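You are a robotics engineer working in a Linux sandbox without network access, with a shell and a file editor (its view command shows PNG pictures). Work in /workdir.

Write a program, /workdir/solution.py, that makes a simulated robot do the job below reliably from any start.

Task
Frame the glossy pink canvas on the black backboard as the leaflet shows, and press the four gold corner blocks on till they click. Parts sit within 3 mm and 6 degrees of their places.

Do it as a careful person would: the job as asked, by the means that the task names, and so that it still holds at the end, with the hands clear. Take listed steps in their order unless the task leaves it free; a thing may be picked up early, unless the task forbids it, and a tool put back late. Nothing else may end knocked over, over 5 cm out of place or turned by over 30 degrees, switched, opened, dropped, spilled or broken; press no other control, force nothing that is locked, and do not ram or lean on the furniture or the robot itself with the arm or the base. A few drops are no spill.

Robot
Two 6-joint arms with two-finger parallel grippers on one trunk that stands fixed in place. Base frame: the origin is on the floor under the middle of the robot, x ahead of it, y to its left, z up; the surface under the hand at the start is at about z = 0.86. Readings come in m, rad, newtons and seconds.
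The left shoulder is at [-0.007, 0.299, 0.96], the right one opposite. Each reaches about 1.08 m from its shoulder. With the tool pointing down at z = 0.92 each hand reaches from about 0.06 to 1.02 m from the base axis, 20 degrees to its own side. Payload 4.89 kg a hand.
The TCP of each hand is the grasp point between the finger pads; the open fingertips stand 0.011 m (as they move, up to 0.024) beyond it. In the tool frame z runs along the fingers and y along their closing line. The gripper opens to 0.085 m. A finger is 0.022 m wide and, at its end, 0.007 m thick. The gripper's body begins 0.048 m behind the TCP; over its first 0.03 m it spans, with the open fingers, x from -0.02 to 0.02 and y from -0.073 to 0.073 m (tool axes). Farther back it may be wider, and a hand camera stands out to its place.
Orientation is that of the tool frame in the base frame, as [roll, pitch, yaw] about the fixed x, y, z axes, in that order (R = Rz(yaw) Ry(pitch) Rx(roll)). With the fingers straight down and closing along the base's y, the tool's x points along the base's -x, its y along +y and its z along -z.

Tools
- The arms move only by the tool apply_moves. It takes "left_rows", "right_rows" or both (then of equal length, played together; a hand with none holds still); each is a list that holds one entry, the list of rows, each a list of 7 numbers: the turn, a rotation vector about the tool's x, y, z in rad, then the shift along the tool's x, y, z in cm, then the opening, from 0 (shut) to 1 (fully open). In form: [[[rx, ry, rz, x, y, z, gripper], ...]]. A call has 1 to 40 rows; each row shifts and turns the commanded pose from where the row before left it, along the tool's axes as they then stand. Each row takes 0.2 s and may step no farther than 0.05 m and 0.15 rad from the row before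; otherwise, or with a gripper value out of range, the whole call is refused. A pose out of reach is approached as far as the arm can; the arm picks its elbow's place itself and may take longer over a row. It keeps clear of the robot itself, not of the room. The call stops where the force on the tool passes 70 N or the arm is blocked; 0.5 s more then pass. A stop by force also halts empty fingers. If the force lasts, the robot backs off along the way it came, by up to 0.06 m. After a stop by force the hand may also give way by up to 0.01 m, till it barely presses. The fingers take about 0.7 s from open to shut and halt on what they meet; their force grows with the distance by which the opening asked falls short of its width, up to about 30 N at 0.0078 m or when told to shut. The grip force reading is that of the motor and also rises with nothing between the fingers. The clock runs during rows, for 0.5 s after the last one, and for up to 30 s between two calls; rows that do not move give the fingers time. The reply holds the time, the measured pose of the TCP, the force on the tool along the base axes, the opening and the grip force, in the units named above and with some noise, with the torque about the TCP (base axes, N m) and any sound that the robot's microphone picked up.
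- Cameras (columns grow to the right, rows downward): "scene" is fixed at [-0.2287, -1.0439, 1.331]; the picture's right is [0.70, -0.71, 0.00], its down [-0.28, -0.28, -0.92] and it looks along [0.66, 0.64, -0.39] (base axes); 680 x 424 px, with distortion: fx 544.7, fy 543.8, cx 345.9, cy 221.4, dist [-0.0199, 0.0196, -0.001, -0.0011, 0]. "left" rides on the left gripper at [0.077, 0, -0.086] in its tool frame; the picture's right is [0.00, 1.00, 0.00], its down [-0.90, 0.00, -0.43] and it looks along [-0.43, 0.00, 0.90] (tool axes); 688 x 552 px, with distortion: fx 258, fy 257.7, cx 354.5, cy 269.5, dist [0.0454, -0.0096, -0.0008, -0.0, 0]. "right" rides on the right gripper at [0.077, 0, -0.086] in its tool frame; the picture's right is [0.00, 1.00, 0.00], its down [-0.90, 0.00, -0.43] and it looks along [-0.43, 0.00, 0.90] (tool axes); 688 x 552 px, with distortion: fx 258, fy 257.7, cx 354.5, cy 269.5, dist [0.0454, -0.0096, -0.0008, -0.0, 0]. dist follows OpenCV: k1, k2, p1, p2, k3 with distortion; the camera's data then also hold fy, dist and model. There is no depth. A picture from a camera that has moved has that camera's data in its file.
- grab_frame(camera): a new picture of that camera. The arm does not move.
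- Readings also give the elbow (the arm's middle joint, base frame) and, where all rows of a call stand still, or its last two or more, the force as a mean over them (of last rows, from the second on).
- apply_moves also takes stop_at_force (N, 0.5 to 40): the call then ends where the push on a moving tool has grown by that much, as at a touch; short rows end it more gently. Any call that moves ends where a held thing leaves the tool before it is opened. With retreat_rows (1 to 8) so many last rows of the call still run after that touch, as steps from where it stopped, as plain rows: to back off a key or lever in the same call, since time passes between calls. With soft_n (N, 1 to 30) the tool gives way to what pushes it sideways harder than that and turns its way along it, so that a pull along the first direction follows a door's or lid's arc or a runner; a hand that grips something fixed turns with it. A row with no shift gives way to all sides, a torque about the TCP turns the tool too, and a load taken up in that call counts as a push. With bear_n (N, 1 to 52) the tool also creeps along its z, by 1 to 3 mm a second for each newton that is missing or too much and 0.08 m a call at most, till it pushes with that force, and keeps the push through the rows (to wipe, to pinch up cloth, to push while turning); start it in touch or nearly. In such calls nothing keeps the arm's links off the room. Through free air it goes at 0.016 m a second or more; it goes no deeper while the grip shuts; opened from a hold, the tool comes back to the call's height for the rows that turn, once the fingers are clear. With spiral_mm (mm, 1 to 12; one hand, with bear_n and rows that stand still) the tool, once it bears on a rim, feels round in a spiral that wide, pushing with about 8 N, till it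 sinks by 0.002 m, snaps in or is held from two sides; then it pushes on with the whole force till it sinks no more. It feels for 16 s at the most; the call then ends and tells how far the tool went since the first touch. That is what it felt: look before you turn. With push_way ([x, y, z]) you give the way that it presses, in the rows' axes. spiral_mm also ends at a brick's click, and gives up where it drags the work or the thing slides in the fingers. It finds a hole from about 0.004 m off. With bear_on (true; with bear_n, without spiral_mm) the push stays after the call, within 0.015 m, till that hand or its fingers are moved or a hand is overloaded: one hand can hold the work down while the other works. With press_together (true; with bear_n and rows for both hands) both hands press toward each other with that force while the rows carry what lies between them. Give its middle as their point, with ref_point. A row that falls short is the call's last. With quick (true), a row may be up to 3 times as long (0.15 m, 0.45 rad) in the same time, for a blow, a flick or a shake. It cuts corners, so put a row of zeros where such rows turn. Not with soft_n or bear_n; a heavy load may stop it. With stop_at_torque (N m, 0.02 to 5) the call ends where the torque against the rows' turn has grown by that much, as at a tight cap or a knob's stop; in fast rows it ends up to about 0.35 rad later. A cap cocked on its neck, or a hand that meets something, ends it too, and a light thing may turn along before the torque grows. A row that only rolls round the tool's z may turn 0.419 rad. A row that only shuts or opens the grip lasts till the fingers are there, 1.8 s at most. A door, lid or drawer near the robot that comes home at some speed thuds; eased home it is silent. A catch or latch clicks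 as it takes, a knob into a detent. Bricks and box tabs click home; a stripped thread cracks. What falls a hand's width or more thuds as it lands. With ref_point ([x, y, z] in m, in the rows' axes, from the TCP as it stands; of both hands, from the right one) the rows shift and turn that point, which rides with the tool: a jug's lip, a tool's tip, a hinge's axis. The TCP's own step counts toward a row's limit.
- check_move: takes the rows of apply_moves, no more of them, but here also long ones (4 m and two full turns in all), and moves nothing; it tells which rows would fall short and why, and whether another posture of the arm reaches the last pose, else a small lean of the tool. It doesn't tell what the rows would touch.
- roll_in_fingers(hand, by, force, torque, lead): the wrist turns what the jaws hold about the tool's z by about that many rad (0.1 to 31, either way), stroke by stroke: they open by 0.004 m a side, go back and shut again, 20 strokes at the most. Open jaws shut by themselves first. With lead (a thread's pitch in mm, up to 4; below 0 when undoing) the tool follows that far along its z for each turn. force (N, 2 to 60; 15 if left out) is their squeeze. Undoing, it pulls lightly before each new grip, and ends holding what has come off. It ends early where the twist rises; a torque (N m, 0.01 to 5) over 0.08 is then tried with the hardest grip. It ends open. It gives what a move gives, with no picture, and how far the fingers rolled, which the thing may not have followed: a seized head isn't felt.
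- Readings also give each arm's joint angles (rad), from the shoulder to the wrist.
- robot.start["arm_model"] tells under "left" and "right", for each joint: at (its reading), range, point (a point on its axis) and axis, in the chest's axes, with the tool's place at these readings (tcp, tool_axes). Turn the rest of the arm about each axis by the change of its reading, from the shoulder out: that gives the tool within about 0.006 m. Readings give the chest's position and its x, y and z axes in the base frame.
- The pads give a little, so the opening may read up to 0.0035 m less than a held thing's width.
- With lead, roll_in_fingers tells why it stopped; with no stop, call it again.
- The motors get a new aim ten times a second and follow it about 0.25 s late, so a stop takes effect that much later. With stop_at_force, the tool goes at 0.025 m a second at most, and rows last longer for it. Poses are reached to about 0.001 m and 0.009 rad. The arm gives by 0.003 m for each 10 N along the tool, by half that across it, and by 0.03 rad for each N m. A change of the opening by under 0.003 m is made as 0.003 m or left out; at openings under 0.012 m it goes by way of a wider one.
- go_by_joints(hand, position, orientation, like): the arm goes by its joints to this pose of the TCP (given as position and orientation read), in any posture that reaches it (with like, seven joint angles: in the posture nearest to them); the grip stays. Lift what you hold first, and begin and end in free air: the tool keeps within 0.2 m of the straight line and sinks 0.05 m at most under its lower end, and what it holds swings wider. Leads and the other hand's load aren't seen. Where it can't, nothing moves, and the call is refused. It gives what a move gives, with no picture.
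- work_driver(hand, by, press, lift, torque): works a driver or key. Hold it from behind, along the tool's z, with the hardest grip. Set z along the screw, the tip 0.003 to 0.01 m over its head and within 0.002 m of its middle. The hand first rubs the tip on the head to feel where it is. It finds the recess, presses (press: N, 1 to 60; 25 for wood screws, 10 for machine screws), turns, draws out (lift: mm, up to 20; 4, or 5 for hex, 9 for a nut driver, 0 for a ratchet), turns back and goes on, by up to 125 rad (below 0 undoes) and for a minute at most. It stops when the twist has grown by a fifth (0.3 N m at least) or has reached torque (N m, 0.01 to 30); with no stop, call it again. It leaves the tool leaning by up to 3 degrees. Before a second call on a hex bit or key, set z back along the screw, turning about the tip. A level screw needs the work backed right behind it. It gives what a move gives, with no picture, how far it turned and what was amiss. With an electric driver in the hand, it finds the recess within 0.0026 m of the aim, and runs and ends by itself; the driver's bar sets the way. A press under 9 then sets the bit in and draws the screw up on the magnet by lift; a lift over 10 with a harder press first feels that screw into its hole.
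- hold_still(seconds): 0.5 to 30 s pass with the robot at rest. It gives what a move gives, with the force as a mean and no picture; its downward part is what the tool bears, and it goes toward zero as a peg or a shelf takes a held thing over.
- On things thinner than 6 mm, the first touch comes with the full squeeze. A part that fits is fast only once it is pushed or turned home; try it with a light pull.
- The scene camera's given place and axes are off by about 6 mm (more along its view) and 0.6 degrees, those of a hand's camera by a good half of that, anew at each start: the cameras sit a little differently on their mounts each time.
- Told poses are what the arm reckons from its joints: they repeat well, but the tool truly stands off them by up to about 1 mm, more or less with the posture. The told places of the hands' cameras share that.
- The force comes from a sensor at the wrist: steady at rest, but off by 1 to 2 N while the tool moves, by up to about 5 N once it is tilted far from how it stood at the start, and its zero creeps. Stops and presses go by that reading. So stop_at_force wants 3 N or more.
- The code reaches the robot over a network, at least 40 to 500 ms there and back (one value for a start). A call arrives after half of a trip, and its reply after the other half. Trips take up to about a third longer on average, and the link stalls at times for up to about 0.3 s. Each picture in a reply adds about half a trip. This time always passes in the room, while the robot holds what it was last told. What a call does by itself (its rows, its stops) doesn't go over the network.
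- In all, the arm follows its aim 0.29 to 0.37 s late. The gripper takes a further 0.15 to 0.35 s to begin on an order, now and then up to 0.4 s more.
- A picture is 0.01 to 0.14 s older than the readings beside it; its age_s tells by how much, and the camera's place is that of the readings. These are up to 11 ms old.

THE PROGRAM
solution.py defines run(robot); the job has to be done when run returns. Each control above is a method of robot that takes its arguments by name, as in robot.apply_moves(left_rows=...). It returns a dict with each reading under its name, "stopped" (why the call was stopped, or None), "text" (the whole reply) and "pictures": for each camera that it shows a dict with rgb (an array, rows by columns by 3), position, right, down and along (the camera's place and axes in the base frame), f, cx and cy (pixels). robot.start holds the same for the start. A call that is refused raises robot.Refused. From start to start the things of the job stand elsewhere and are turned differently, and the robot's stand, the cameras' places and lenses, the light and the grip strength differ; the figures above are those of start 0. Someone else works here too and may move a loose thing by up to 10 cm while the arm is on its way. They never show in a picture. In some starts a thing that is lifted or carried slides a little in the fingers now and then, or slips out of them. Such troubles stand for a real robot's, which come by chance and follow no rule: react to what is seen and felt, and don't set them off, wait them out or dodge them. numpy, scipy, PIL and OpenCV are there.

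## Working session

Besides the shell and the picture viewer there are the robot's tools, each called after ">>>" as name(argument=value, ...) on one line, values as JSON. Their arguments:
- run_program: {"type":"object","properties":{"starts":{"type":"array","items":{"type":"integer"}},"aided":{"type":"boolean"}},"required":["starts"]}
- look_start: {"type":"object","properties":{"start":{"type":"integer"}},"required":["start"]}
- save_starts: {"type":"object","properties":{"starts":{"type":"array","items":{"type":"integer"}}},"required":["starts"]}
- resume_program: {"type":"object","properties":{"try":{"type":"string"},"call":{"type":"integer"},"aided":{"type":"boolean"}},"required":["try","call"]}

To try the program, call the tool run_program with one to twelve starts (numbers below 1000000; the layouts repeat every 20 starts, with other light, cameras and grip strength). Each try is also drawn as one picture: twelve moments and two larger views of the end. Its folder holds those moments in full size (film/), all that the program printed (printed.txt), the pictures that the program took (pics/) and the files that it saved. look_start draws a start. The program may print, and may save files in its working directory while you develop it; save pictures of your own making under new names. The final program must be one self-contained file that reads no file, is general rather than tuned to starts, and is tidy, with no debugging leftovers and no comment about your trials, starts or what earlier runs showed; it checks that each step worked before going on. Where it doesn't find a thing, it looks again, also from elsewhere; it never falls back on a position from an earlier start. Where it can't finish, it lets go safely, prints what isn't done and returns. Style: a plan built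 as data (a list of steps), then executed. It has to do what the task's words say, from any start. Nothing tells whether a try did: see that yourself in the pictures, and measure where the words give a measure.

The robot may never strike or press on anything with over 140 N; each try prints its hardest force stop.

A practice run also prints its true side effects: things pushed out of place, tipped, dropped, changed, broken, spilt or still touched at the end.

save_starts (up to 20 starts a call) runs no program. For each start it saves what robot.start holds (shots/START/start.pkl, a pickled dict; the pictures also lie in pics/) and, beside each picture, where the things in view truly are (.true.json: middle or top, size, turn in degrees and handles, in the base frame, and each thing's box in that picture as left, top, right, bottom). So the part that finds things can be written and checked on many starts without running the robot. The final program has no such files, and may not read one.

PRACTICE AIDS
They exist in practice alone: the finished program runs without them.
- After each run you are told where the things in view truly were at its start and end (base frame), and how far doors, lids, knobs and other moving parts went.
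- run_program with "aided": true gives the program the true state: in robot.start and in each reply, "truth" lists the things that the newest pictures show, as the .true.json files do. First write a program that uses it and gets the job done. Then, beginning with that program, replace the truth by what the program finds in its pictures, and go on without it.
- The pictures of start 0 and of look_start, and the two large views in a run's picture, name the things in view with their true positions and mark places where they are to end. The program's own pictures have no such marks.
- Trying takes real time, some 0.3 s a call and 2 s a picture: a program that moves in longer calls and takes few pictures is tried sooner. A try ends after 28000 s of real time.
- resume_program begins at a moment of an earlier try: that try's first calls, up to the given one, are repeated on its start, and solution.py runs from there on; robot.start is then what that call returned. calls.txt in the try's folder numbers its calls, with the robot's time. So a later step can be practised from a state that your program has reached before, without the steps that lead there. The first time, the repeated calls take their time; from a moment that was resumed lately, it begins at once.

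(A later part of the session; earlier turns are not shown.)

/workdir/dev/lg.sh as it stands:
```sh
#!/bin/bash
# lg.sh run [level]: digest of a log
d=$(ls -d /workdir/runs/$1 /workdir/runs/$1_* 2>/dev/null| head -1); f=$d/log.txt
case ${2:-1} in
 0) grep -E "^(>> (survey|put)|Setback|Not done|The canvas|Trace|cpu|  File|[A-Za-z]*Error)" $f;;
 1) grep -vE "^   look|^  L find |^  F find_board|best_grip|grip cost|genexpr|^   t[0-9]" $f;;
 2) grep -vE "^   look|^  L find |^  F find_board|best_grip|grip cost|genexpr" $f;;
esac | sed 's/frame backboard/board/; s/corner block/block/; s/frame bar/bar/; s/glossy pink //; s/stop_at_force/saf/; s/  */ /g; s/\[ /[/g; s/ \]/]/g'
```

```bash
cd /workdir/dev; ./lg.sh 015_start14 2 | sed -n '/>> set_part/,$p' | cut -c1-230 | head -90
```

```text
>> set_part [0. 91. 8.5] rpy[0. 0. 0.] t173 call 78
>> pick [217. -353.5 874.4] rpy[10.3 4.1 91.6] [0. 91. 8.5] rpy[0. 0. 0.] t173 call 78
 t185 c79 r [361. -419.4 1180.2] e[1. 0.6 0.2] F[0.4, 0.7, 1.4] op 45.2
 t189 c80 l [243.1 -349.6 1022.4] e[-0.5 0.1 0.9] F[-0.6, 0.0, -0.8] op 34.3
 L located bar [35] 0.60 n126 [213.1 -360. 872.4] rpy[8.8 -3.2 89.2] moved 7.9 7.8 err [-123.4 -111.4 12.1] T -5.0 0
 t193 c82 l [219.2 -345.7 1002.1] e[0.3 0.3 30.4] F[-0.6, -0.6, -0.8] op 34.3 left hand out of reach, approached as far as the arm can: row 4 (row 4: the arm would meet the other arm; short by 0.005 m and 0.0 rad)
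Setback while trying to set the left bar: the left hand does not reach its place.
>> free_hands t193 call 82
 t194 c83 l [219.2 -328.9 1049.1] e[0. 0.2 -0.1] F[-0.9, -0.2, -0.7] op 34.3
 t201 c84 l [356.7 419.9 1180.5] e[-3.3 -0.1 0.5] F[-0.2, -1.4, -0.8] op 34.3
>> survey t201 call 84
 t203 c85 l [410.6 139.8 1250.1] e[0.6 -0.2 0.1] F[-0.5, -0.3, -0.9] op 34.3 r [409.9 -460.2 1250.3] e[-0.1 -0.2 0.3] F[0.1, 0.2, 0.7] op 45.2
 t207 c88 l [410.4 349.9 1249.8] e[0.4 -0.1 -0.2] F[-0.2, -1.0, -0.3] op 34.3 r [409.1 -249.7 1250.3] e[-0.9 0.3 0.3] F[0.5, -0.8, 0.5] op 45.2
 t209 c91 l [409.3 560.1 1249.6] e[-0.7 0.1 -0.4] F[0.1, -0.3, -0.5] op 34.3 r [410.7 -39.1 1249.] e[0.7 0.9 -1.] F[0.4, -0.8, 2.1] op 45.2
 t212 c94 l [549. 560.2 1230.4] e[-1. 0.2 0.4] F[-0.3, -0.6, -0.7] op 34.3 r [549.9 -40.9 1230.5] e[-0.1 -0.9 0.5] F[-0.2, -0.3, 1.0] op 45.2
 t215 c97 l [550.6 350.3 1229.8] e[0.6 0.3 -0.2] F[0.0, -0.4, -0.6] op 34.3 r [549.5 -249.9 1230.1] e[-0.5 0.1 0.1] F[0.0, 0.4, 1.1] op 45.2
 t218 c100 l [551.2 139.8 1229.] e[1.2 -0.2 -1.] F[-0.1, 0.0, -0.5] op 34.3 r [550.4 -459.8 1230.8] e[0.4 0.2 0.8] F[-0.1, 0.3, 0.8] op 45.2
 t222 c103 l [688.7 140.2 1181.1] e[-1.3 0.2 1.1] F[0.1, -0.4, -0.7] op 34.3 r [689.5 -459.7 1179.7] e[-0.5 0.3 -0.3] F[-0.8, -0.4, 1.7] op 45.2
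 t224 c106 l [689.9 350.3 1180.1] e[-0.1 0.3 0.1] F[0.1, -0.8, -0.8] op 34.3 r [689.4 -249.8 1180.5] e[-0.6 0.2 0.5] F[0.7, -0.8, 1.2] op 45.2
 t228 c109 l [690. 558.4 1181.] e[0. -1.6 1.] F[-0.5, -0.6, -0.7] op 34.3 r [690.2 -39.5 1179.7] e[0.2 0.5 -0.3] F[-0.1, -0.7, 1.0] op 45.2
 t232 c112 l [360.2 420.2 1181.] e[0.2 0.2 1.] F[0.1, -0.8, -0.5] op 34.3 r [361.1 -421. 1178.4] e[1.1 -1. -1.6] F[0.2, 0.8, 1.2] op 45.2
 L located bar [45, 39, 43, 41, 47] 0.83 n810 [384.9 -194.5 859.8] rpy[-0.1 -0. 6.2] moved 1.1 0.8 err [0.9 0.5 -0.2] T 6.0 0
 L located bar [39, 45, 37, 41, 43] 0.84 n681 [339.8 -249.3 859.7] rpy[0.1 -0.1 175.2] moved 0.8 1.2 err [-0.2 0.7 -0.3] T -5.0 0
 L located bar [45, 39, 47, 37, 43] 0.79 n775 [378.6 -295.2 859.3] rpy[-0.1 -0.1 175.3] moved 1.2 1.2 err [0.6 0.8 -0.7] T -5.0 0
 L located bar [45, 43, 39, 41, 46] 0.83 n808 [368.4 -147.7 860.1] rpy[-0.1 0. 1.3] moved 0.5 1.3 err [0.5 0.4 0.1] T 1.0 0
 L located bar [39, 37, 41, 36] 0.24 n669 [206.8 -338.6 860.2] rpy[0.1 -0. 89.9] moved 5.4 1.6 err [-133.1 -88.7 0.2] T -5.0 0
 L located bar [39, 37, 41] 0.26 n556 [206.8 -353.4 860.] rpy[0.1 -0. 89.9] moved 4.4 1.7 err [-133.2 -103.4 0.] T -5.0 0
 L located bar [37, 39, 41] 0.25 n569 [206.6 -386. 859.9] rpy[0.1 -0. 89.9] moved 2.6 1.8 err [-133.3 -136. -0.1] T -5.0 0
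 L located bar [39, 37, 41, 36] 0.25 n708 [206.8 -306.4 859.9] rpy[0.1 -0. 89.9] moved 3.2 1.7 err [-133.2 -56.4 -0.1] T -5.0 0
 L located bar [41, 36, 39, 38, 37] 0.28 n884 [207.3 -51.3 860.3] rpy[0.1 0. 89.9] moved 11.8 1.6 err [-160.7 96.7 0.3] T 1.0 0
 L located bar [41, 39, 36, 37] 0.29 n760 [207. -145.6 860.1] rpy[0.1 0. 89.9] moved 3.4 1.8 err [-161. 2.5 0.1] T 1.0 0
 L located block [53, 48, 43, 46, 51] 0.66 n547 [496.8 -13.1 868.9] rpy[-1.1 82.9 61.9] moved 1.4 1.7 err [0.7 0.1 -0.6] T -117.0 84
 L located block [48, 50, 46, 44, 53] 0.58 n577 [482.3 182.7 877.9] rpy[162.8 87.7 -174.1] moved 8.4 8.6 err [0.5 0.9 -0.2] T 23.0 94
 L located block [44, 38, 46, 36, 42] 0.61 n550 [358.2 289.6 871.1] rpy[18.1 83.7 88.] moved 1.6 2.9 err [28. -139.8 1.1] T 154.0 84
 L located block [44, 38, 40, 42, 46] 0.65 n582 [316.2 469.2 869.4] rpy[15.3 82.7 -11.4] moved 1.8 2.4 err [1.5 0.4 -0.1] T 154.0 84
 L located block [37, 39] 0.25 n266 [237.2 -611.8 871.7] rpy[66.4 76. -21.7] moved 6.3 12.8 err [-271.2 -652.1 1.4] T -117.0 84
 L located block [41, 36, 39, 38, 37] 0.39 n509 [213.3 -44. 870.8] rpy[73.8 77. 163.] moved 1.6 12.9 err [-295.1 -27.5 -0.4] T -117.0 84
 L located block [36, 38, 41, 40, 39] 0.37 n521 [211.5 202.2 865.2] rpy[-53.6 70.2 -142.6] moved 5.9 17.1 err [-295.2 -18.7 -6.1] T 23.0 94
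 L located block [36, 41, 38, 39, 40] 0.31 n393 [272.8 55. 868.6] rpy[-64.4 74.7 23.2] moved 1.7 13.8 err [-235.3 71.3 -1.1] T -117.0 84
 L located block [36, 38, 41, 40, 39] 0.36 n530 [213. 228.5 871.3] rpy[-74.9 72.4 -164.6] moved 5.2 17.2 err [-126.5 -255.9 0.5] T 154.0 84
 L located block [41, 36, 39, 38, 37] 0.32 n311 [272.6 -2.2 870.8] rpy[-56.4 78.3 32.4] moved 2.0 9.8 err [-236.1 14.1 1.] T -117.0 84
 L located block [53, 43, 46] 0.25 n222 [879.5 -578.9 893.3] rpy[83.8 80.7 89.2] moved 7.7 12.1 err [398.9 -588.3 20.8] T -117.0 84
 L located block [44, 38, 46, 36, 42] 0.33 n563 [357.5 285. 888.4] rpy[21.6 78.9 91.9] moved 4.4 6.1 err [27.2 -144.7 20.5] T 154.0 84
 L located block [37, 39] 0.36 n205 [236.8 -662.6 889.7] rpy[51.9 78.9 135.7] moved 4.9 9.3 err [-268.9 -646.5 20.1] T -117.0 84
 L located block [45, 43, 39, 41, 47] 0.23 n305 [407.7 -175.2 889.6] rpy[-46.5 81.8 -38.] moved 5.9 6.7 err [-73.3 -182.9 19.4] T -117.0 84
 L located block [48, 50, 46, 44, 53] 0.57 n174 [482.4 185.3 883.2] rpy[124.1 84.9 145.7] moved 10.4 10.6 err [0.8 2.8 4.7] T 23.0 94
 L located block [39, 45, 37, 47, 41] 0.12 n187 [352.3 -271.2 883.] rpy[33.9 77.2 -145.3] moved 8.5 10.5 err [-184.8 -283.3 15.2] T -117.0 84
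 L located block [37, 39] 0.27 n244 [247. -666.7 916.3] rpy[-85.1 83. 4.6] moved 8.9 9.0 err [-261.8 -650.2 43.6] T -117.0 84
 L located block [37, 39] 0.26 n221 [246.1 -638.5 911.4] rpy[-59.7 81. 28.8] moved 2.0 7.9 err [-262.2 -622.1 40.6] T -117.0 84
 L located block [51, 53, 43, 36] 0.16 n351 [902.9 -541.1 907.9] rpy[-56.5 73.1 123.6] moved 4.7 15.1 err [365.8 -553.7 39.5] T -117.0 84
 L located block [41, 36, 39, 38] 0.35 n405 [222.8 -40.1 908.] rpy[48.2 73.3 143.4] moved 11.2 13.8 err [-288.1 -24.2 40.4] T -117.0 84
 L located block [41, 36, 39, 38] 0.40 n442 [278.5 72.8 913.2] rpy[-33.1 82.7 -123.3] moved 2.5 4.6 err [-230.4 32.5 43.3] T -117.0 84
 L located block [36, 38, 41, 40] 0.32 n407 [222.6 171.7 907.4] rpy[46. 73. 141.3] moved 6.9 13.9 err [-119.3 -256.4 40.2] T 154.0 84
 L located block [41, 36, 39, 38, 37] 0.44 n468 [278.3 15.3 913.9] rpy[-50.7 84. -141.5] moved 3.9 5.3 err [-231.1 -25.1 42.7] T -117.0 84
 L located block [41, 36, 39, 38, 37] 0.42 n479 [277.7 -3.9 911.8] rpy[-43.2 83.1 -134.] moved 2.6 6.1 err [-231.6 -44.3 41.3] T -117.0 84
 L located block [41, 36, 39, 38] 0.41 n378 [277.4 -10. 911.3] rpy[31.1 83.1 119.8] moved 1.9 5.1 err [-230.9 6.3 41.3] T -117.0 84
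 L located block [36, 41, 38, 39] 0.36 n445 [278. 40.7 912.2] rpy[33.2 83.2 122.] moved 1.4 4.1 err [-230.3 57.1 42.] T -117.0 84
 L located block [37, 39] 0.28 n219 [249.2 -634.9 926.2] rpy[-51.4 81.9 36.3] moved 1.5 6.4 err [-258.8 -618.5 55.7] T -117.0 84
 L located block [51, 53, 49, 45, 48] 0.32 n630 [836.3 -213.7 928.6] rpy[133. 88. -3.5] moved 6.2 7.9 err [306.7 -245.4 55.] T -117.0 84
 L located block [48, 44] 0.46 n247 [857.2 -224.9 928.1] rpy[-84.7 77.7 -36.1] moved 3.5 13.3 err [367. -215.5 55.7] T -117.0 84
 L located block [51, 53, 49, 45, 48] 0.31 n545 [869.4 -211.5 927.9] rpy[104. 82. -27.9] moved 5.0 11.4 err [341.4 -244.7 54.] T -117.0 84
 L located block [51, 53, 49, 48, 45] 0.29 n479 [866.1 -185.5 927.6] rpy[64.6 88.6 -70.8] moved 2.7 5.8 err [336.8 -217.5 54.9] T -117.0 84
 L located block [51, 53, 37, 43] 0.15 n323 [894.3 -516.6 922.9] rpy[-38.8 78.8 146.8] moved 6.3 9.1 err [357.3 -531.6 54.2] T -117.0 84
 L located block [48, 53, 50, 46, 51] 0.34 n559 [831.1 134.4 927.9] rpy[-23.3 89.1 -162.6] moved 3.7 6.9 err [301.4 -77.2 51.3] T 23.0 94
 L located block [41, 36, 39, 38] 0.35 n406 [226.1 -50.5 921.7] rpy[51.9 73.9 147.] moved 6.2 13.6 err [-284.8 -34.4 53.5] T -117.0 84
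 L located block [36, 41, 39, 38] 0.42 n422 [279.8 13.6 925.8] rpy[42.3 82.1 131.3] moved 5.6 5.6 err [-228.6 30. 55.7] T -117.0 84
 L located block [36, 38, 41, 40] 0.33 n407 [226.4 176.2 922.8] rpy[59.8 74.2 155.4] moved 6.7 14.3 err [-115.9 -251.7 53.7] T 154.0 84
 L located block [51, 53, 43, 46] 0.11 n316 [886.7 -556.5 861.5] rpy[-3. -1. 28.8] moved 5.4 3.3 err [376.6 -567.4 16.9] T -117.0 84
 L located block [37, 39] 0.19 n169 [249.1 -587.1 860.5] rpy[-3.5 0.1 0.5] moved 3.3 3.5 err [-259.9 -597.4 16.] T -117.0 84
 L located block [37, 39] 0.27 n226 [260.5 -649.5 862.6] rpy[3.3 -13.1 -1.7] moved 11.4 13.6 err [-254.9 -663. 17.3] T -117.0 84
 L located block [41, 39, 36, 37] 0.36 n322 [211.5 -137.5 863.4] rpy[0.8 7. 0.1] moved 7.8 7.0 err [-294. -149.9 18.7] T -117.0 84
 L located block [43, 41, 46, 36, 45] 0.37 n245 [423.2 -24.3 857.6] rpy[-5.6 0.1 0.2] moved 4.6 5.6 err [-85.8 -33.5 12.9] T -117.0 84
 L located block [41, 36, 39, 38, 37] 0.40 n372 [211.9 -20.4 864.5] rpy[1.8 7.1 -0.1] moved 7.7 7.3 err [-293.6 -33.3 19.8] T -117.0 84
 L located block [41, 39, 36, 37, 38] 0.24 n383 [251.7 -76.1 861.1] rpy[-1.6 -2.2 0.3] moved 2.9 2.7 err [-258.4 -87.3 16.6] T -117.0 84
 L located block [39, 37, 41, 36] 0.39 n308 [211.3 -261.9 862.8] rpy[-6.1 7.2 1.3] moved 8.3 9.6 err [-294.2 -270.8 18.] T -117.0 84
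 L located block [39, 41, 37, 36] 0.40 n314 [212. -195. 864.8] rpy[6.1 7. 0.1] moved 10.4 9.3 err [-293.6 -210. 19.9] T -117.0 84
 L located block [38, 40, 36] 0.42 n239 [211.5 437.4 862.8] rpy[-3.3 7.4 0.1] moved 7.6 8.1 err [-124.9 -16.9 18.] T 154.0 84
 L located block [37, 39] 0.27 n169 [259.7 -585.1 881.9] rpy[-8.6 -6. 2.6] moved 11.0 10.7 err [-252.4 -593. 36.9] T -117.0 84
 L located block [37, 39] 0.35 n215 [260.2 -647.3 881.6] rpy[11. -6.9 -2.9] moved 6.5 13.2 err [-252.4 -664.6 36.3] T -117.0 84
 L located block [41, 36, 39, 38, 37] 0.41 n345 [216.1 -18.8 881.8] rpy[-0.1 7.7 0.2] moved 8.7 7.7 err [-289.1 -30.7 37.1] T -117.0 84
 L located block [53, 43, 46] 0.11 n279 [877.6 -528.5 880.3] rpy[1.3 -1.6 85.1] moved 1.7 2.1 err [369.2 -541.4 35.8] T -117.0 84
 L located block [37, 39] 0.30 n208 [264. -631.7 882.6] rpy[-1.1 -11.2 0.2] moved 12.9 11.3 err [-250.5 -643.2 37.6] T -117.0 84
 L located block [50, 48, 52, 44, 53] 0.18 n442 [840.2 299.3 879.8] rpy[4.6 6.3 84.1] moved 8.9 7.9 err [334.8 109.2 31.1] T 23.0 94
 L located block [41, 39, 36, 37] 0.41 n319 [216. -141.8 881.7] rpy[5.7 7.5 -0.6] moved 8.5 9.4 err [-289.4 -156.7 36.8] T -117.0 84
 L located block [39, 37, 41, 36] 0.43 n300 [215.7 -261.6 881.2] rpy[-5.2 7.7 1.2] moved 9.1 9.4 err [-289.5 -270.9 36.3] T -117.0 84
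 L located block [50, 48, 52, 53, 38] 0.21 n453 [800.3 315.4 880.8] rpy[14.4 -0.9 11.8] moved 10.3 16.5 err [293.3 115.4 31.4] T 23.0 94
 L located block [41, 39, 36, 37, 38] 0.30 n402 [250.5 -71. 879.9] rpy[3.1 4. -1.3] moved 3.7 5.2 err [-256.6 -84.6 35.3] T -117.0 84
 L located block [37, 39] 0.26 n173 [263.6 -586.8 904.3] rpy[-16.7 -3.6 5.4] moved 17.5 17.8 err [-247.9 -590.8 58.6] T -117.0 84
 L located block [37, 39] 0.32 n191 [266.2 -618.4 901.4] rpy[-7.2 -8.3 2.2] moved 6.7 11.1 err [-247. -627. 56.4] T -117.0 84
 L located block [41, 36, 39, 38] 0.33 n303 [220.6 -29.3 900.3] rpy[0.7 8.4 0.7] moved 10.8 8.4 err [-284.3 -41.6 55.5] T -117.0 84
```

```bash
cd /workdir/dev; cat > lg.sh <<'EOF'
#!/bin/bash
# lg.sh run [level]: digest of a log
d=$(ls -d /workdir/runs/$1 /workdir/runs/$1_* 2>/dev/null| head -1); f=$d/log.txt
awk '/^>> survey/{s=1;print;next} s&&/^   loose/{print;next} s&&/^(>> (calib|sits)|Setb|   sits)/{print;next} s&&/^>> /{s=0} !s{print}' $f > /tmp/lg.txt; f=/tmp/lg.txt
case ${2:-1} in
 0) grep -E "^(>> (survey|put)|Setback|Not done|The canvas|Trace|cpu|  File|[A-Za-z]*Error)" $f;;
 1) grep -vE "^   look|best_grip|grip cost|genexpr|^   t[0-9]" $f;;
 2) grep -vE "^   look|best_grip|grip cost|genexpr" $f;;
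 3) grep -vE "^   look|best_grip|genexpr" $f;;
esac | sed 's/frame backboard/board/; s/corner block/block/; s/frame bar/bar/; s/glossy pink //; s/stop_at_force/saf/; s/  */ /g; s/\[ /[/g; s/ \]/]/g'
EOF
./lg.sh 015_start14 1 | grep -E "loose|^>>|Setb" | cut -c1-150 | head -70
```

```text
>> free_hands t0 call 0
>> survey t6 call 2
>> calibrate t36 call 30
 loose canvas [338.8 215.5 889.5] rpy[0.1 -0.2 0.] err [0.7 0.5 -0.5] T -90.0 0
 loose bar [216.5 -150.8 874.6] rpy[10.9 -9.2 86.3] err [-147.4 -6.7 13.9] T 1.0 0
 loose bar [214.8 -376.4 868.3] rpy[9.9 -0.8 89.6] err [-121.3 -126.7 8.] T -5.0 0
 loose bar [217. -353.5 874.4] rpy[10.3 4.1 91.6] err [-118.9 -101.8 14.] T -5.0 0
 loose bar [219.2 -135.7 881.] rpy[11.1 -7.7 87.] err [-144.5 9. 20.4] T 1.0 0
 loose block [482.6 182.2 878.] rpy[-179.6 88.2 -156.1] err [0.7 0.6 0.1] T 23.0 94
 loose block [316. 468.5 869.9] rpy[7.8 83.1 -18.1] err [1.4 0.1 0.3] T 154.0 84
 loose block [496.7 -13.1 869.9] rpy[4.9 83.3 67.9] err [0.5 0.1 0.2] T -117.0 84
 loose block [358.6 289.7 869.9] rpy[3.9 82.8 74.2] err [28.2 -139.7 0.4] T 154.0 84
 loose holder [467.3 240.4 860.1] rpy[0. 0. 90.] err [0.3 0.4 0.1] T -90.0 0
 loose painting block [338.8 215.5 860.] rpy[0. 0. 0.] err [0.8 0.5 0.] T -90.0 0
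>> lay_canvas t80 call 46
>> sits [0. 0. 22.5] rpy[0. 0. 0.] t173 call 78
>> set_part [0. 91. 8.5] rpy[0. 0. 0.] t173 call 78
>> pick [217. -353.5 874.4] rpy[10.3 4.1 91.6] [0. 91. 8.5] rpy[0. 0. 0.] t173 call 78
Setback while trying to set the left bar: the left hand does not reach its place.
>> free_hands t193 call 82
>> survey t201 call 84
 loose bar [384.9 -194.5 860.1] rpy[-0.1 -0. 6.2] err [0.9 0.5 0.1] T 6.0 0
 loose bar [339.8 -249.3 860.1] rpy[0.1 -0.1 175.2] err [-0.2 0.7 0.1] T -5.0 0
 loose bar [378.6 -295.2 860.1] rpy[-0.1 -0.1 175.3] err [0.6 0.8 0.1] T -5.0 0
 loose bar [368.4 -147.7 860.1] rpy[-0.1 0. 1.3] err [0.5 0.4 0.1] T 1.0 0
 loose block [482.3 182.7 877.9] rpy[162.8 87.7 -174.1] err [0.5 0.9 -0.2] T 23.0 94
 loose block [496.8 -13.1 869.8] rpy[-1.1 82.9 61.9] err [0.7 0.1 0.3] T -117.0 84
 loose block [316.2 469.2 870.1] rpy[15.3 82.7 -11.4] err [1.5 0.4 0.6] T 154.0 84
 loose block [358.2 289.7 871.2] rpy[18.2 83.6 88.1] err [28. -139.8 1.2] T 154.0 84
 loose holder [467.1 240.4 860.] rpy[-0. 0. 89.9] 
 loose painting block [338.1 215.3 860.1] rpy[0. -0. 0.1] 
>> lay_canvas t232 call 112
>> set_part [0. 91. 8.5] rpy[0. 0. 0.] t232 call 112
>> pick [384.9 -194.5 860.1] rpy[-0.1 -0. 6.2] [0. 91. 8.5] rpy[0. 0. 0.] t232 call 112
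Setback while trying to set the left bar: the fingers did not close on the bar.
>> free_hands t278 call 120
>> survey t284 call 122
 loose bar [211.7 -94.6 860.1] rpy[0.8 -0. 89.9] err [-156. 53.4 0.1] T 1.0 0
 loose bar [211.5 -128. 860.2] rpy[0.9 -0. 90.] err [-156.1 20. 0.2] T 1.0 0
 loose bar [211.4 -180.3 860.2] rpy[0.9 -0. 89.9] err [-128.2 69.7 0.2] T -5.0 0
 loose bar [211.8 -363.5 860.1] rpy[0.4 -0. 89.9] err [-128. -113.5 0.1] T -5.0 0
 loose block [481.9 182.6 878.3] rpy[169.9 86.5 -167.] err [0.1 0.7 -0.4] T 23.0 94
 loose block [315.8 469.1 870.1] rpy[16.7 82.9 -9.5] err [1.2 0.6 0.5] T 154.0 84
 loose block [496.8 -13.2 870.] rpy[8. 83.7 71.] err [0.7 0.1 0.] T -117.0 84
 loose block [358.5 289. 870.] rpy[4.1 84. 74.7] err [27.9 -140.3 -0.] T 154.0 84
 loose holder [467.1 240.2 860.] rpy[0. -0. 90.] 
 loose painting block [337.9 215.6 860.2] rpy[0.1 -0.1 -0.] 
>> lay_canvas t314 call 150
>> set_part [0. 91. 8.5] rpy[0. 0. 0.] t314 call 150
>> pick [211.8 -363.5 860.1] rpy[0.4 -0. 89.9] [0. 91. 8.5] rpy[0. 0. 0.] t314 call 150
Setback while trying to set the left bar: the left hand does not reach its place.
>> free_hands t356 call 153
Setback while trying to clear the hands: the left hand does not reach its place.
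>> free_hands t360 call 155
Setback while trying to clear the hands: the left hand does not reach its place.
>> free_hands t361 call 156
Setback while trying to clear the hands: the left hand does not reach its place.
>> free_hands t363 call 157
Setback while trying to clear the hands: the left hand does not reach its place.
>> free_hands t364 call 158
Setback while trying to clear the hands: the left hand does not reach its place.
>> free_hands t366 call 159
Setback while trying to clear the hands: the left hand does not reach its place.
>> free_hands t368 call 160
Setback while trying to take the hands away: the left hand does not reach its place.
```

```bash
cd /workdir/dev; ./lg.sh 015_start14 3 | sed -n '/pick \[384.9/,/>> survey/p' | cut -c1-330; ./lg.sh 015_start14 3 | sed -n '/pick \[211.8/,$p' | cut -c1-420 | head -22;  ./lg.sh 015_start12 3 | grep -B14 "^Setback" | cut -c1-330
```

```text
>> pick [384.9 -194.5 860.1] rpy[-0.1 -0. 6.2] [0. 91. 8.5] rpy[0. 0. 0.] t232 call 112
 grip cost 1.8 right [389.8 -193.9 919.5] rpy[-179.9 0. -173.8] [0.005 0. 0.0355] 0.016 0.1s
 grip cost 1.8 right [389.8 -193.9 919.5] rpy[-179.9 0. -173.8] [0.005 0. 0.0355] 0.016 0.0s
 t266 c113 r [390.1 -193.9 1009.8] e[0.3 -0.2 0.3] F[-0.2, 0.5, 0.1] op 34.0
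 L located bar [54] 0.89 n129 [390.1 -197. 851.9] rpy[-3.3 -7.9 6.3] moved 10.0 8.5 err [2.8 -1. -8.4] T 6.0 0
 grip cost 1.9 right [386.5 -193.9 931.] rpy[-176.7 7.9 -173.7] [0.005 0. 0.0355] 0.016 0.0s
 t269 c115 r [380.9 -192.2 969.8] e[0.1 0. -0.8] F[0.2, 0.3, 1.2] op 34.0
 L located bar [54, 55] 0.57 n212 [394.5 -197.5 870.1] rpy[-4.3 -12.9 6.4] moved 4.7 5.1 err [5.3 -1.4 9.5] T 6.0 0
 t272 c117 r [383.1 -193. 967.5] e[-0.5 -0. -0.1] F[0.3, 0.0, 0.7] op 34.0
 t275 c118 r [387.2 -194.5 938.2] e[-0.6 -0.3 0.3] F[0.3, 0.7, 1.3] op 34.0 saf
 t276 c119 r [387.2 -194.5 938.1] e[0. 0. -0.1] F[0.8, 0.6, 1.4] op 0.0
 t278 c120 r [387.2 -194.5 938.1] e[0. 0. 0.] F[0.8, 0.6, 1.2] op 28.1
Setback while trying to set the left bar: the fingers did not close on the bar.
>> free_hands t278 call 120
 t280 c121 r [380.8 -192.5 987.9] e[0.6 -0.2 0.3] F[0.8, 0.1, 0.1] op 28.1
 t284 c122 r [359.6 -419.5 1180.4] e[-0.4 0.5 0.4] F[0.0, 0.7, 0.8] op 28.1
>> survey t284 call 122
>> pick [211.8 -363.5 860.1] rpy[0.4 -0. 89.9] [0. 91. 8.5] rpy[0. 0. 0.] t314 call 150
 grip cost 4.9 left [212.2 -368.5 919.5] rpy[-179.6 -0. 89.9] [-0.005 0. 0.0355] 0.016 0.1s
 grip cost 4.9 left [212.2 -368.5 919.5] rpy[-179.6 -0. 89.9] [-0.005 0. 0.0355] 0.016 0.0s
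 t353 c151 l [214.1 -368.9 1005.5] e[1.3 -0.4 -4.] F[0.5, -0.5, -0.5] op 34.3
 L located bar [74] 0.56 n136 [211.1 -367.4 864.3] rpy[-1.3 12. 89.7] moved 5.8 12.1 err [-129.4 -112.6 3.8] T -5.0 0
 grip cost 5.1 left [209.8 -359.9 936.1] rpy[178.7 12. 89.7] [-0.005 0. 0.0355] 0.016 0.0s
 t356 c153 l [211.1 -356.7 1005.7] e[2.2 -5.2 30.5] F[0.0, -0.7, -1.3] op 34.3 left hand out of reach, approached as far as the arm can: row 3 (row 3: the arm would meet the other arm; short by 0.005 m and 0.052 rad)
Setback while trying to set the left bar: the left hand does not reach its place.
>> free_hands t356 call 153
 t358 c154 l [209.7 -349.1 1055.5] e[-0.6 0. 0.4] F[-0.1, -0.8, -1.0] op 34.3
 t360 c155 l [209.7 -349.2 1116.3] e[-150.3 -769.2 -63.7] F[0.0, -0.1, -1.1] op 34.3 left hand out of reach, approached as far as the arm can: row 3 (row 3: the arm would meet the other arm; short by 0.023 m and 0.0 rad)
Setback while trying to clear the hands: the left hand does not reach its place.
>> free_hands t360 call 155
 t361 c156 l [209.7 -349.2 1116.4] e[-150.3 -769.2 -63.6] F[0.2, -0.2, -0.9] op 34.3 left hand out of reach, approached as far as the arm can: row 1 (row 1: the arm would meet the other arm; short by 0.024 m and 0.0 rad)
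Setback while trying to clear the hands: the left hand does not reach its place.
>> free_hands t361 call 156
 t363 c157 l [209.7 -349.2 1116.3] e[-150.3 -769.2 -63.7] F[0.2, -0.2, -1.2] op 34.3 left hand out of reach, approached as far as the arm can: row 1 (row 1: the arm would meet the other arm; short by 0.024 m and 0.0 rad)
Setback while trying to clear the hands: the left hand does not reach its place.
>> free_hands t363 call 157
 t364 c158 l [209.7 -349.2 1116.4] e[-150.3 -769.2 -63.6] F[-0.1, -0.5, -1.1] op 34.3 left hand out of reach, approached as far as the arm can: row 1 (row 1: the arm would meet the other arm; short by 0.024 m and 0.0 rad)
Setback while trying to clear the hands: the left hand does not reach its place.
>> free_hands t364 call 158
 sink True
 t312 c135 r [388.1 -113.7 935.9] e[0.2 0. 0.] F[0.3, 0.1, 0.6] op 29.3
 t313 c136 r [387.2 -108.3 975.1] e[-0.2 -0.1 -0.4] F[0.3, -0.2, -0.1] op 29.3
>> sits [-91. 0. 8.5] rpy[0. 0. -90.] t313 call 137
 L sits bar [56] 0.96 n106 [386.7 -112. 867.5] rpy[0. -0.7 -82.5] moved 1.3 0.7 err [0.6 -0.7 -1.5] T -83.0 0
 F sight_board board [56] 0.95 n154 [477.2 -99.2 860.2] rpy[0.1 0.4 7.6] err [0.3 -0.2 0.2] T -83.0 0
 sits True
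>> set_part [0. -91. 8.5] rpy[0. 0. 0.] t313 call 137
 grip cost 27.1 left [442.4 -417.4 921.8] rpy[-171.4 23.1 176.4] [0.03 0. 0.0355] 0.007 0.4s
>> pick [481.5 -423.4 860.2] rpy[-0. 0.2 176.4] [0. -91. 8.5] rpy[0. 0. 0.] t313 call 137
 grip cost 27.1 left [442.4 -417.4 921.8] rpy[-171.4 23.1 176.4] [0.03 0. 0.0355] 0.007 0.4s
 t320 c138 r [359.9 -419.9 1179.9] e[-0.1 0.1 -0.1] F[0.0, 0.9, 0.3] op 29.3
 grip cost 27.1 left [442.4 -417.4 921.8] rpy[-171.4 23.1 176.4] [0.03 0. 0.0355] 0.007 0.2s
 t327 c139 l [406.2 -358.4 1027.5] e[-2.2 43.4 23.9] F[0.6, 0.9, -0.4] op 25.2 left hand out of reach, approached as far as the arm can: row 21 (row 21: the arm would meet the other arm; short by 0.004 m and 0.0 rad)
Setback while trying to set the right bar: the left hand does not reach its place.
```

```bash
cd /workdir/dev; ./lg.sh 015_start15 3 | sed -n '/set_part \[-91/,$p' | grep -vE "loose (block|hol|pai)|lay_canvas|set_part|free_hands" | cut -c1-200 | head -120; grep -l check_move /workdir/runs/*/solution.py | head -3
```

```text
 grip cost 10.4 right [441.7 -349.3 921.1] rpy[-171.7 11.7 165.5] [0.01 0. 0.0355] 0.016 0.1s
 grip cost 1.8 right [378. -205. 919.6] rpy[-179.9 0.1 178.2] [0.005 0. 0.0355] 0.016 0.1s
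>> pick [373.1 -204.9 860.2] rpy[-0.1 -0.1 -1.8] [-91. 0. 8.5] rpy[0. 0. -90.] t228 call 118
 grip cost 1.8 right [378. -205. 919.6] rpy[-179.9 0.1 178.2] [0.005 0. 0.0355] 0.016 0.1s
 grip cost 1.8 right [378. -205. 919.6] rpy[-179.9 0.1 178.2] [0.005 0. 0.0355] 0.016 0.0s
 t232 c119 r [377.2 -204.2 1010.1] e[-0.7 0.7 0.5] F[0.9, 0.4, 0.8] op 34.1
 L located bar [49] 0.74 n106 [372.2 -205.3 859.9] rpy[-0.1 -0.1 -1.5] moved 1.0 0.2 err [0.2 -0.3 -0.1] T -2.0 0
 grip cost 1.8 right [377.1 -205.3 919.6] rpy[-179.9 0.1 178.5] [0.005 0. 0.0355] 0.016 0.0s
 t235 c121 r [377.1 -205.4 959.7] e[0.1 -0.1 0.1] F[0.5, 0.2, 1.0] op 34.1
 L located bar [49, 50] 0.88 n212 [375.5 -205.8 854.] rpy[-1.1 -6.3 -1.7] moved 7.0 6.3 err [0.9 -0.3 -6.1] T -2.0 0
 t238 c123 r [376.5 -204.5 958.9] e[0.1 0.6 0.1] F[0.5, 0.4, 0.9] op 34.1
 t241 c124 r [376.4 -206.5 929.3] e[-0.1 -1.3 0.5] F[0.3, 0.4, 1.5] op 34.1 saf
 t242 c125 r [376.6 -206.5 930.2] e[0.2 0. 0.9] F[0.0, 0.4, 3.8] op 0.0
 t244 c126 r [376.3 -206.6 929.2] e[-0.3 -0.1 -1.] F[0.1, 0.0, 0.6] op 27.9
Setback while trying to set the near bar: the fingers did not close on the bar.
 t245 c127 r [376.2 -206.7 979.3] e[0. -0.1 0.1] F[-0.2, -0.1, 1.0] op 27.9
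 t249 c128 r [359.4 -418.4 1181.6] e[-0.6 1.6 1.6] F[0.2, 0.5, 0.5] op 27.9
>> survey t249 call 128
 loose bar [455. -356.1 860.1] rpy[-0.2 0.1 165.5] err [1. 0.9 0.1] T -15.0 0
 loose bar [373.2 -205.6 860.1] rpy[-0.1 0.1 177.9] err [0.2 0.3 0.1] T -2.0 0
 grip cost 11.5 right [441.6 -349.1 921.] rpy[-171.6 11.5 165.4] [0.01 0. 0.0355] 0.016 0.2s
 grip cost 3.0 right [390.1 -206.3 919.5] rpy[179.9 0.1 177.9] [-0.017 0. 0.0355] 0.016 0.1s
>> pick [373.2 -205.6 860.1] rpy[-0.1 0.1 177.9] [-91. 0. 8.5] rpy[0. 0. -90.] t278 call 156
 grip cost 3.0 right [390.1 -206.3 919.5] rpy[179.9 0.1 177.9] [-0.017 0. 0.0355] 0.016 0.1s
 grip cost 3.0 right [390.1 -206.3 919.5] rpy[179.9 0.1 177.9] [-0.017 0. 0.0355] 0.016 0.0s
 t300 c157 r [389.9 -206.4 1010.3] e[-0.1 0.1 0.7] F[0.3, -0.1, 1.0] op 34.1
 L located bar [69] 0.82 n136 [375.5 -203.8 855.5] rpy[-1.6 6.9 177.8] moved 5.4 7.0 err [-0.3 1.7 -4.7] T -2.0 0
 grip cost 4.0 right [389.6 -206.1 933.2] rpy[178.4 -4.5 178.1] [-0.017 0. 0.0355] 0.016 0.0s
 t303 c159 r [393.1 -207.3 972.7] e[0.4 0. -0.4] F[0.3, -0.1, 0.6] op 34.1
 L located bar [69, 70] 0.64 n212 [375. -203.1 863.] rpy[-2.5 3.4 177.6] moved 7.1 3.6 err [0.6 2. 2.9] T -2.0 0
 t305 c161 r [393.5 -207.1 957.7] e[-0.2 -0.1 0.2] F[0.5, 0.2, 1.0] op 34.1
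 t308 c162 r [391.9 -206. 928.4] e[0.5 0. 0.8] F[0.3, 0.6, 0.8] op 34.1 saf
 t310 c163 r [391.9 -205.9 928.6] e[0. 0.1 0.2] F[0.0, 1.1, 1.6] op 18.0
 t311 c164 r [394.7 -207.1 967.9] e[-0. 0.1 -0.6] F[0.4, 0.4, -0.1] op 18.0
 L regard bar [71] 0.93 n85 [375.1 -203.8 900.5] rpy[-1.5 -0.2 177.7] moved 4.9 3.7 err [0.1 2.6 0.5] T -2.0 2
>> insert right [-91. 0. 8.5] rpy[0. 0. -90.] t311 call 165
 t316 c166 r [312.6 -71.5 1004.] e[0.2 0.6 -0.] F[0.3, 0.1, -0.2] op 18.0
 L regard bar [72] 0.93 n81 [313.2 -51.3 935.5] rpy[0.3 0.6 89.9] moved 1.3 0.5 err [1.3 0.9 -0.5] T -90.0 4
 F sight_board board [72] 0.91 n250 [408.7 -52.6 860.2] rpy[0.1 -0.3 -0.1] err [-0.4 1.3 0.2] T -90.0 0
Setback while trying to set the near bar: stopped in row 1 (right hand): the held thing left the tool; the commanded pose is now the measured one.
 t319 c169 r [310.7 -76.7 1055.3] e[-0.5 -0.1 0.4] F[0.3, 0.0, 0.5] op 0.0
 t324 c170 r [360.5 -420.9 1180.1] e[0.5 -0.9 0.1] F[0.7, 0.1, 1.1] op 0.0
>> survey t324 call 170
>> sits [-91. 0. 8.5] rpy[0. 0. -90.] t373 call 205
 sits False
 loose bar [454.9 -356.3 860.2] rpy[0.1 -0.2 165.2] err [1. 0.7 0.2] T -15.0 0
 loose bar [324.5 -52.6 860.1] rpy[0. -0.1 89.9] err [20.5 -1.6 1.1] T -90.0 48
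 grip cost 26.3 right [317.5 -43.1 920.2] rpy[-162.8 -11.4 -90.1] [0.005 0. 0.0355] 0.016 1.2s
>> pick [324.5 -52.6 860.1] rpy[0. -0.1 89.9] [-91. 0. 8.5] rpy[0. 0. -90.] t373 call 205
 grip cost 26.3 right [317.5 -43.1 920.2] rpy[-162.8 -11.4 -90.1] [0.005 0. 0.0355] 0.016 1.2s
 grip cost 26.3 right [317.5 -43.1 920.2] rpy[-162.8 -11.4 -90.1] [0.005 0. 0.0355] 0.016 0.6s
 t395 c206 r [290.8 -25.9 1004.7] e[-0.2 0.3 0.2] F[1.2, -0.6, 0.6] op 34.1
 L located bar [94] 0.62 n157 [313.9 -53. 861.8] rpy[11.7 -0.4 90.] moved 10.7 11.7 err [14.6 -2.2 2.3] T -90.0 48
 grip cost 30.6 right [319.4 -39.5 923.5] rpy[-175.5 -22.1 -85.1] [0.005 0. 0.0355] 0.016 0.6s
 t399 c208 r [315.4 -25.1 960.1] e[0.4 -0.2 -0.4] F[0.8, -0.5, 1.2] op 34.1
 L located bar [94, 95] 0.56 n228 [324.5 -54.6 863.2] rpy[-1.3 -3.2 90.6] moved 10.7 13.3 err [20. -4.9 4.1] T -90.0 48
 t402 c210 r [318.7 -31.9 954.9] e[0.1 0.1 0.3] F[0.9, -0.4, 0.9] op 34.1
 t405 c211 r [322.2 -43.5 926.3] e[0.3 -0.5 -0.5] F[0.9, -0.3, 0.9] op 34.1 saf
 t406 c212 r [322.2 -43.3 927.1] e[0. 0.2 0.8] F[1.3, -0.4, 3.6] op 0.0
 t408 c213 r [322.2 -43.4 926.2] e[0. -0.1 -0.9] F[0.9, -1.0, 1.1] op 27.9
Setback while trying to set the near bar: the fingers did not close on the bar.
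 t410 c214 r [315.9 -25.1 972.6] e[-0.8 0. 0.2] F[1.1, -0.8, 0.7] op 27.9
 t415 c215 r [361.6 -419.9 1180.5] e[1.6 0.1 0.5] F[0.6, -0.1, 0.5] op 27.9
>> survey t415 call 215
 loose bar [455.3 -356. 860.2] rpy[-0.2 0.1 165.5] err [1.2 1. 0.2] T -15.0 0
 loose bar [294.5 -49.8 860.1] rpy[-0.4 0. 88.6] err [-4.6 2.2 3.1] T -90.0 56
 grip cost 3.0 right [294. -54.7 919.5] rpy[179.6 0. 88.6] [-0.005 0. 0.0355] 0.016 0.1s
>> pick [294.5 -49.8 860.1] rpy[-0.4 0. 88.6] [-91. 0. 8.5] rpy[0. 0. -90.] t444 call 243
 grip cost 3.0 right [294. -54.7 919.5] rpy[179.6 0. 88.6] [-0.005 0. 0.0355] 0.016 0.1s
 grip cost 3.0 right [294. -54.7 919.5] rpy[179.6 0. 88.6] [-0.005 0. 0.0355] 0.016 0.0s
 t470 c244 r [294.4 -56.7 1008.1] e[1. -2. -1.4] F[0.6, 0.2, 1.1] op 34.1
 L located bar [114] 0.69 n176 [277.9 -52.7 861.9] rpy[38.8 1.5 90.3] moved 17.0 39.2 err [-6.7 -0.1 -0.2] T -90.0 56
 grip cost 11.3 right [312.2 -56.2 916.2] rpy[-149.8 1.5 90.3] [-0.005 0. 0.0355] 0.007 0.2s
 t475 c246 r [332.5 -54.6 951.4] e[0.2 0.6 0.6] F[-0.2, 0.4, 1.9] op 24.8
 L located bar [114, 115] 0.68 n326 [276.8 -51.7 873.3] rpy[61.7 0.4 90.2] moved 5.7 22.9 err [-1.9 0.4 4.2] T -90.0 56
 t478 c248 r [334.6 -55.2 936.8] e[-0.6 -0.1 0.1] F[-0.1, 0.7, 2.2] op 24.8
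 t480 c249 r [324. -55.8 918.5] e[3.9 0.1 7.7] F[-1.2, -0.2, 4.9] op 24.8 saf stopped in row 10
Setback while trying to set the near bar: something is in the way at the bar.
 t482 c250 r [349.7 -55.2 960.9] e[0.6 -0.8 -0.8] F[0.1, 0.4, 1.5] op 24.8
 t487 c251 r [360.2 -418.9 1179.6] e[0.2 1.1 -0.4] F[0.5, -0.1, 1.1] op 24.8
>> survey t487 call 251
 loose bar [455. -356.1 860.3] rpy[-0.2 0.1 165.5] err [1. 0.9 0.3] T -15.0 0
 loose bar [287.2 -52.9 860.2] rpy[-0.2 -0. 89.9] err [-11.9 -0.9 3.2] T -90.0 56
 grip cost 3.0 right [286.9 -58. 919.6] rpy[179.8 -0. 89.9] [-0.005 0. 0.0355] 0.016 0.1s
>> pick [287.2 -52.9 860.2] rpy[-0.2 -0. 89.9] [-91. 0. 8.5] rpy[0. 0. -90.] t511 call 279
 grip cost 3.0 right [286.9 -58. 919.6] rpy[179.8 -0. 89.9] [-0.005 0. 0.0355] 0.016 0.1s
 grip cost 3.0 right [286.9 -58. 919.6] rpy[179.8 -0. 89.9] [-0.005 0. 0.0355] 0.016 0.0s
 t537 c280 r [287. -59.2 1008.6] e[0.4 -1.2 -1.] F[0.8, -0.4, 1.0] op 34.1
 L located bar [134] 0.68 n176 [278.6 -53.4 868.7] rpy[36.8 1.4 90.2] moved 12.1 37.0 err [-6.6 -0.9 7.1] T -90.0 56
 grip cost 10.5 right [311.1 -47. 918.] rpy[151.8 -1.4 -89.8] [0.005 0. 0.0355] 0.011 0.1s
 t546 c282 r [330.2 -46.3 952.6] e[0.2 -0.2 -0.7] F[0.3, 0.5, 1.7] op 28.8
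 L located bar [134, 135] 0.86 n311 [279.9 -51.6 867.2] rpy[56.3 -0.2 90.4] moved 2.7 19.6 err [0. 0.5 -0.1] T -90.0 56
 t549 c284 r [335.2 -45.2 935.] e[0.3 -0. -0.] F[-0.1, 0.7, 1.7] op 28.8
 t552 c285 r [325.5 -45.9 919.8] e[4.8 0. 11.2] F[-0.7, -0.2, 5.0] op 28.8 saf stopped in row 10
Setback while trying to set the near bar: something is in the way at the bar.
 t553 c286 r [349.8 -44.5 963.1] e[0.7 0.3 -0.8] F[0.0, 0.6, 1.1] op 28.8
 t559 c287 r [359.2 -420.1 1179.9] e[-0.8 -0.1 -0.1] F[0.4, 0.3, 1.4] op 28.8
>> survey t559 call 287
 loose bar [454.9 -356.2 860.] rpy[0. -0. 165.4] err [0.9 0.8 0.] T -15.0 0
 loose bar [323.6 -52.7 860.7] rpy[-0.1 -0.1 90.5] err [24.6 -0.7 3.7] T -90.0 56
 grip cost 22.3 right [319.9 -48.6 922.4] rpy[171.3 22.8 90.5] [-0.005 0. 0.0355] 0.016 1.1s
>> pick [323.6 -52.7 860.7] rpy[-0.1 -0.1 90.5] [-91. 0. 8.5] rpy[0. 0. -90.] t590 call 315
 grip cost 22.3 right [319.9 -48.6 922.4] rpy[171.3 22.8 90.5] [-0.005 0. 0.0355] 0.016 1.1s
 grip cost 22.3 right [319.9 -48.6 922.4] rpy[171.3 22.8 90.5] [-0.005 0. 0.0355] 0.016 0.6s
 t620 c316 r [308.1 -14.4 1003.6] e[2. -0.2 -0.8] F[1.1, -0.5, 1.3] op 34.1
 L located bar [154] 0.55 n190 [309.1 -50.8 856.6] rpy[15.3 -6.7 90.9] moved 15.2 16.8 err [16.2 -1.3 -1.3] T -90.0 56
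 grip cost 5.5 right [325.2 -47.7 931.4] rpy[164.7 -4.4 -86.1] [0.005 0. 0.0355] 0.016 0.1s
 t629 c318 r [335.2 -43.7 970.1] e[-0.4 0.4 0.2] F[0.3, 0.8, 1.4] op 34.1
 L located bar [154, 155] 0.47 n272 [310.4 -46. 859.9] rpy[17.5 -7. 88.2] moved 12.8 3.3 err [18.2 3.1 1.6] T -90.0 56
 t632 c320 r [335.6 -41.7 960.6] e[0. -0.9 -0.1] F[0.2, 1.1, 1.4] op 34.1
 t634 c321 r [328. -43.2 931.9] e[0.2 0.3 0.1] F[0.6, 1.1, 1.6] op 34.1 saf
 t636 c322 r [328. -43.2 931.9] e[0. 0. 0.] F[0.6, 1.0, 1.7] op 0.0
 t638 c323 r [328. -43.2 931.9] e[0. 0. 0.] F[0.4, 1.0, 1.3] op 27.9
Setback while trying to set the near bar: the fingers did not close on the bar.
 t639 c324 r [341.1 -38.2 979.9] e[0.1 0.6 -0.1] F[0.0, 0.7, 1.0] op 27.9
 t644 c325 r [360.1 -420. 1179.7] e[0.1 0. -0.3] F[0.3, 0.9, 0.8] op 27.9
Not done: set the near bar; set the right bar; set the near right block; press the near right block; set the far right block; press the far right block; set the far left block; press the far left bloc
cpu 168 calls 325 looks 155
/workdir/runs/010_start0/solution.py
/workdir/runs/011_start0/solution.py
/workdir/runs/012_start1/solution.py
```

```bash
cd /workdir/dev; ./lg.sh 015_start5 3 | grep -B13 -A8 "^Setback" | grep -vE "loose (block|hol|pai)|lay_canvas|set_part|free_hands|grip cost" | cut -c1-170; grep -rh -m2 -A6 "check" /workdir/runs/00[2-9]*/printed.txt | cut -c1-400 | head -12
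```

```text
>> pick [520.3 -88.4 860.] rpy[0.1 -0. -1.5] [0. 91. 8.5] rpy[0. 0. 0.] t155 call 77
 t161 c78 l [360. 420.2 1180.] e[-0. 0.2 0.] F[-0.6, -0.4, 0.2] op 45.2
 t164 c79 r [524.7 -88.1 1009.3] e[-0.5 0.8 -0.1] F[-0.2, 0.7, -0.4] op 34.5
 L located bar [35] 0.83 n122 [524.6 -87. 854.2] rpy[1.3 -4.9 -1.2] moved 7.4 5.0 err [0.7 0.5 -5.9] T -2.0 0
 t168 c81 r [521.3 -90.3 966.3] e[0.2 -1. -0.1] F[-0.3, 0.4, 0.2] op 34.5
 L located bar [35, 36] 0.84 n227 [522.7 -89.4 857.9] rpy[-1.5 -1.5 -1.2] moved 9.7 4.4 err [0.2 -0.8 -2.1] T -2.0 0
 t170 c83 r [521.8 -89.4 951.9] e[-0.4 0.4 0.4] F[0.0, 0.1, 0.0] op 34.5
 t173 c84 r [524.8 -89. 920.9] e[0. 0.1 -0.7] F[-0.1, 0.2, -0.1] op 34.1 saf
 t175 c85 r [524.8 -89. 920.9] e[0. 0. 0.] F[-0.2, 0.3, 0.0] op 17.9
Setback while trying to set the left bar: stopped in row 3 (right hand): the held thing left the tool; the commanded pose is now the measured one.
 t178 c87 r [517.6 -91.6 1011.3] e[0.4 -0.3 0.3] F[-0.2, 0.4, -0.2] op 0.0
 t182 c88 r [359.5 -419.6 1179.4] e[-0.5 0.4 -0.6] F[0.2, 0.3, -0.2] op 0.0
>> survey t182 call 88
 loose bar [500. -154.5 860.6] rpy[-0.1 0.1 5.5] err [-1. -1.4 0.6] T -175.0 0
 loose bar [527.7 -202.2 860.6] rpy[-0.1 0.1 -1.4] err [-0.3 -2.2 0.6] T -2.0 0
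 loose bar [520.3 -87.8 860.4] rpy[-0.1 0.3 175.1] err [-1.8 -0.8 0.4] T -5.0 0
 loose bar [484.6 -256.5 861.1] rpy[-0.2 -0.1 5.2] err [-0.5 -2.4 1.1] T 5.0 0
--
 t371 c185 r [361.4 -420.1 1180.9] e[1.4 -0.1 0.9] F[0.5, 0.1, 0.2] op 29.3
 t379 c186 l [476.4 -223.3 1005.5] e[0.2 -0.4 0.3] F[-0.9, -0.8, 0.4] op 29.3
 L located bar [80] 0.92 n176 [485.4 -254.7 860.4] rpy[0.1 -0.1 4.9] moved 2.1 0.4 err [0.3 -0.7 0.4] T 5.0 0
 t381 c188 l [478.3 -236.2 957.3] e[-0.4 0.2 0.3] F[-1.5, -0.1, 1.1] op 29.3
 L located bar [80, 81] 0.91 n346 [485.2 -254.8 860.] rpy[0.3 0.2 4.8] moved 0.5 0.4 err [0.4 -0.9 0.] T 5.0 0
 t382 c190 l [479.3 -240.1 947.6] e[0.2 -0.6 0.2] F[-1.0, 0.1, 0.3] op 29.3
 t385 c191 l [480.3 -247.8 918.6] e[0.4 0.5 -0.1] F[-2.3, 0.3, 0.6] op 29.3 saf
 t386 c192 l [479.7 -247.8 921.3] e[-0.6 0. 2.7] F[-2.0, 1.7, 5.1] op 18.9
 t388 c193 l [478.6 -235.8 956.4] e[0. 0.2 -3.1] F[-1.7, -0.6, -1.4] op 18.5
 L regard bar [82] 0.86 n95 [485.4 -254.6 897.7] rpy[-17.2 0.4 4.2] moved 1.0 0.2 err [0. -1.8 0.6] T 4.0 13
>> insert left [0. -91. 8.5] rpy[0. 0. 0.] t388 call 194
Setback while trying to set the right bar: stopped in row 19 (left hand): the held thing left the tool; the commanded pose is now the measured one.
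 t397 c196 l [482. -102.3 1048.1] e[-0.1 0.1 -0.3] F[-0.3, 0.3, 0.5] op 0.0
 t401 c197 l [359.6 419.4 1180.1] e[-0.4 -0.6 0.1] F[-0.7, -0.6, 0.7] op 0.0
>> survey t401 call 197
>> sits [0. -91. 8.5] rpy[0. 0. 0.] t453 call 232
 sits False
 loose bar [481.2 -111.7 862.5] rpy[-0.4 -0.1 116.3] err [-1.9 -0.8 -2.5] T 115.0 4
--
>> pick [481.2 -111.7 862.5] rpy[-0.4 -0.1 116.3] [0. -91. 8.5] rpy[0. 0. 0.] t453 call 232
 t479 c233 r [472.7 -95.2 1012.4] e[0.1 1.4 0.6] F[0.7, 0.1, 0.0] op 34.1
 L located bar [104] 0.87 n131 [485.3 -111.7 860.9] rpy[-4.3 -1.4 115.4] moved 4.4 4.2 err [1. -2. -4.1] T 115.0 4
 t483 c235 r [476.6 -110. 962.3] e[0.3 0.2 -0.5] F[0.2, 0.7, 0.3] op 34.1
 L located bar [104, 105] 0.87 n245 [484.1 -109.6 864.3] rpy[-3.8 -3. 115.3] moved 3.0 1.6 err [0.2 -0.3 -0.8] T 115.0 4
 t486 c237 r [476.9 -111.1 954.7] e[-0.2 -1. -0.2] F[0.4, 0.5, 0.0] op 34.1
 t489 c238 r [482. -112.7 925.5] e[0.7 1.2 0.] F[0.2, 0.9, 0.0] op 34.1 saf
 t491 c239 r [481.9 -112.7 925.6] e[-0.1 0. 0.1] F[-0.1, 0.6, 0.5] op 17.9
Setback while trying to set the right bar: stopped in row 3 (right hand): the held thing left the tool; the commanded pose is now the measured one.
 t494 c241 r [470.2 -101.3 1014.3] e[0.7 -0. 0.5] F[0.4, 0.4, 0.1] op 0.0
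 t500 c242 r [359.1 -420. 1179.6] e[-0.9 0. -0.4] F[0.2, -0.2, 0.2] op 0.0
>> survey t500 call 242
 loose bar [506.4 -94.6 860.2] rpy[0.2 -0.1 120.] err [9.5 3.4 -4.8] T 120.0 40
```

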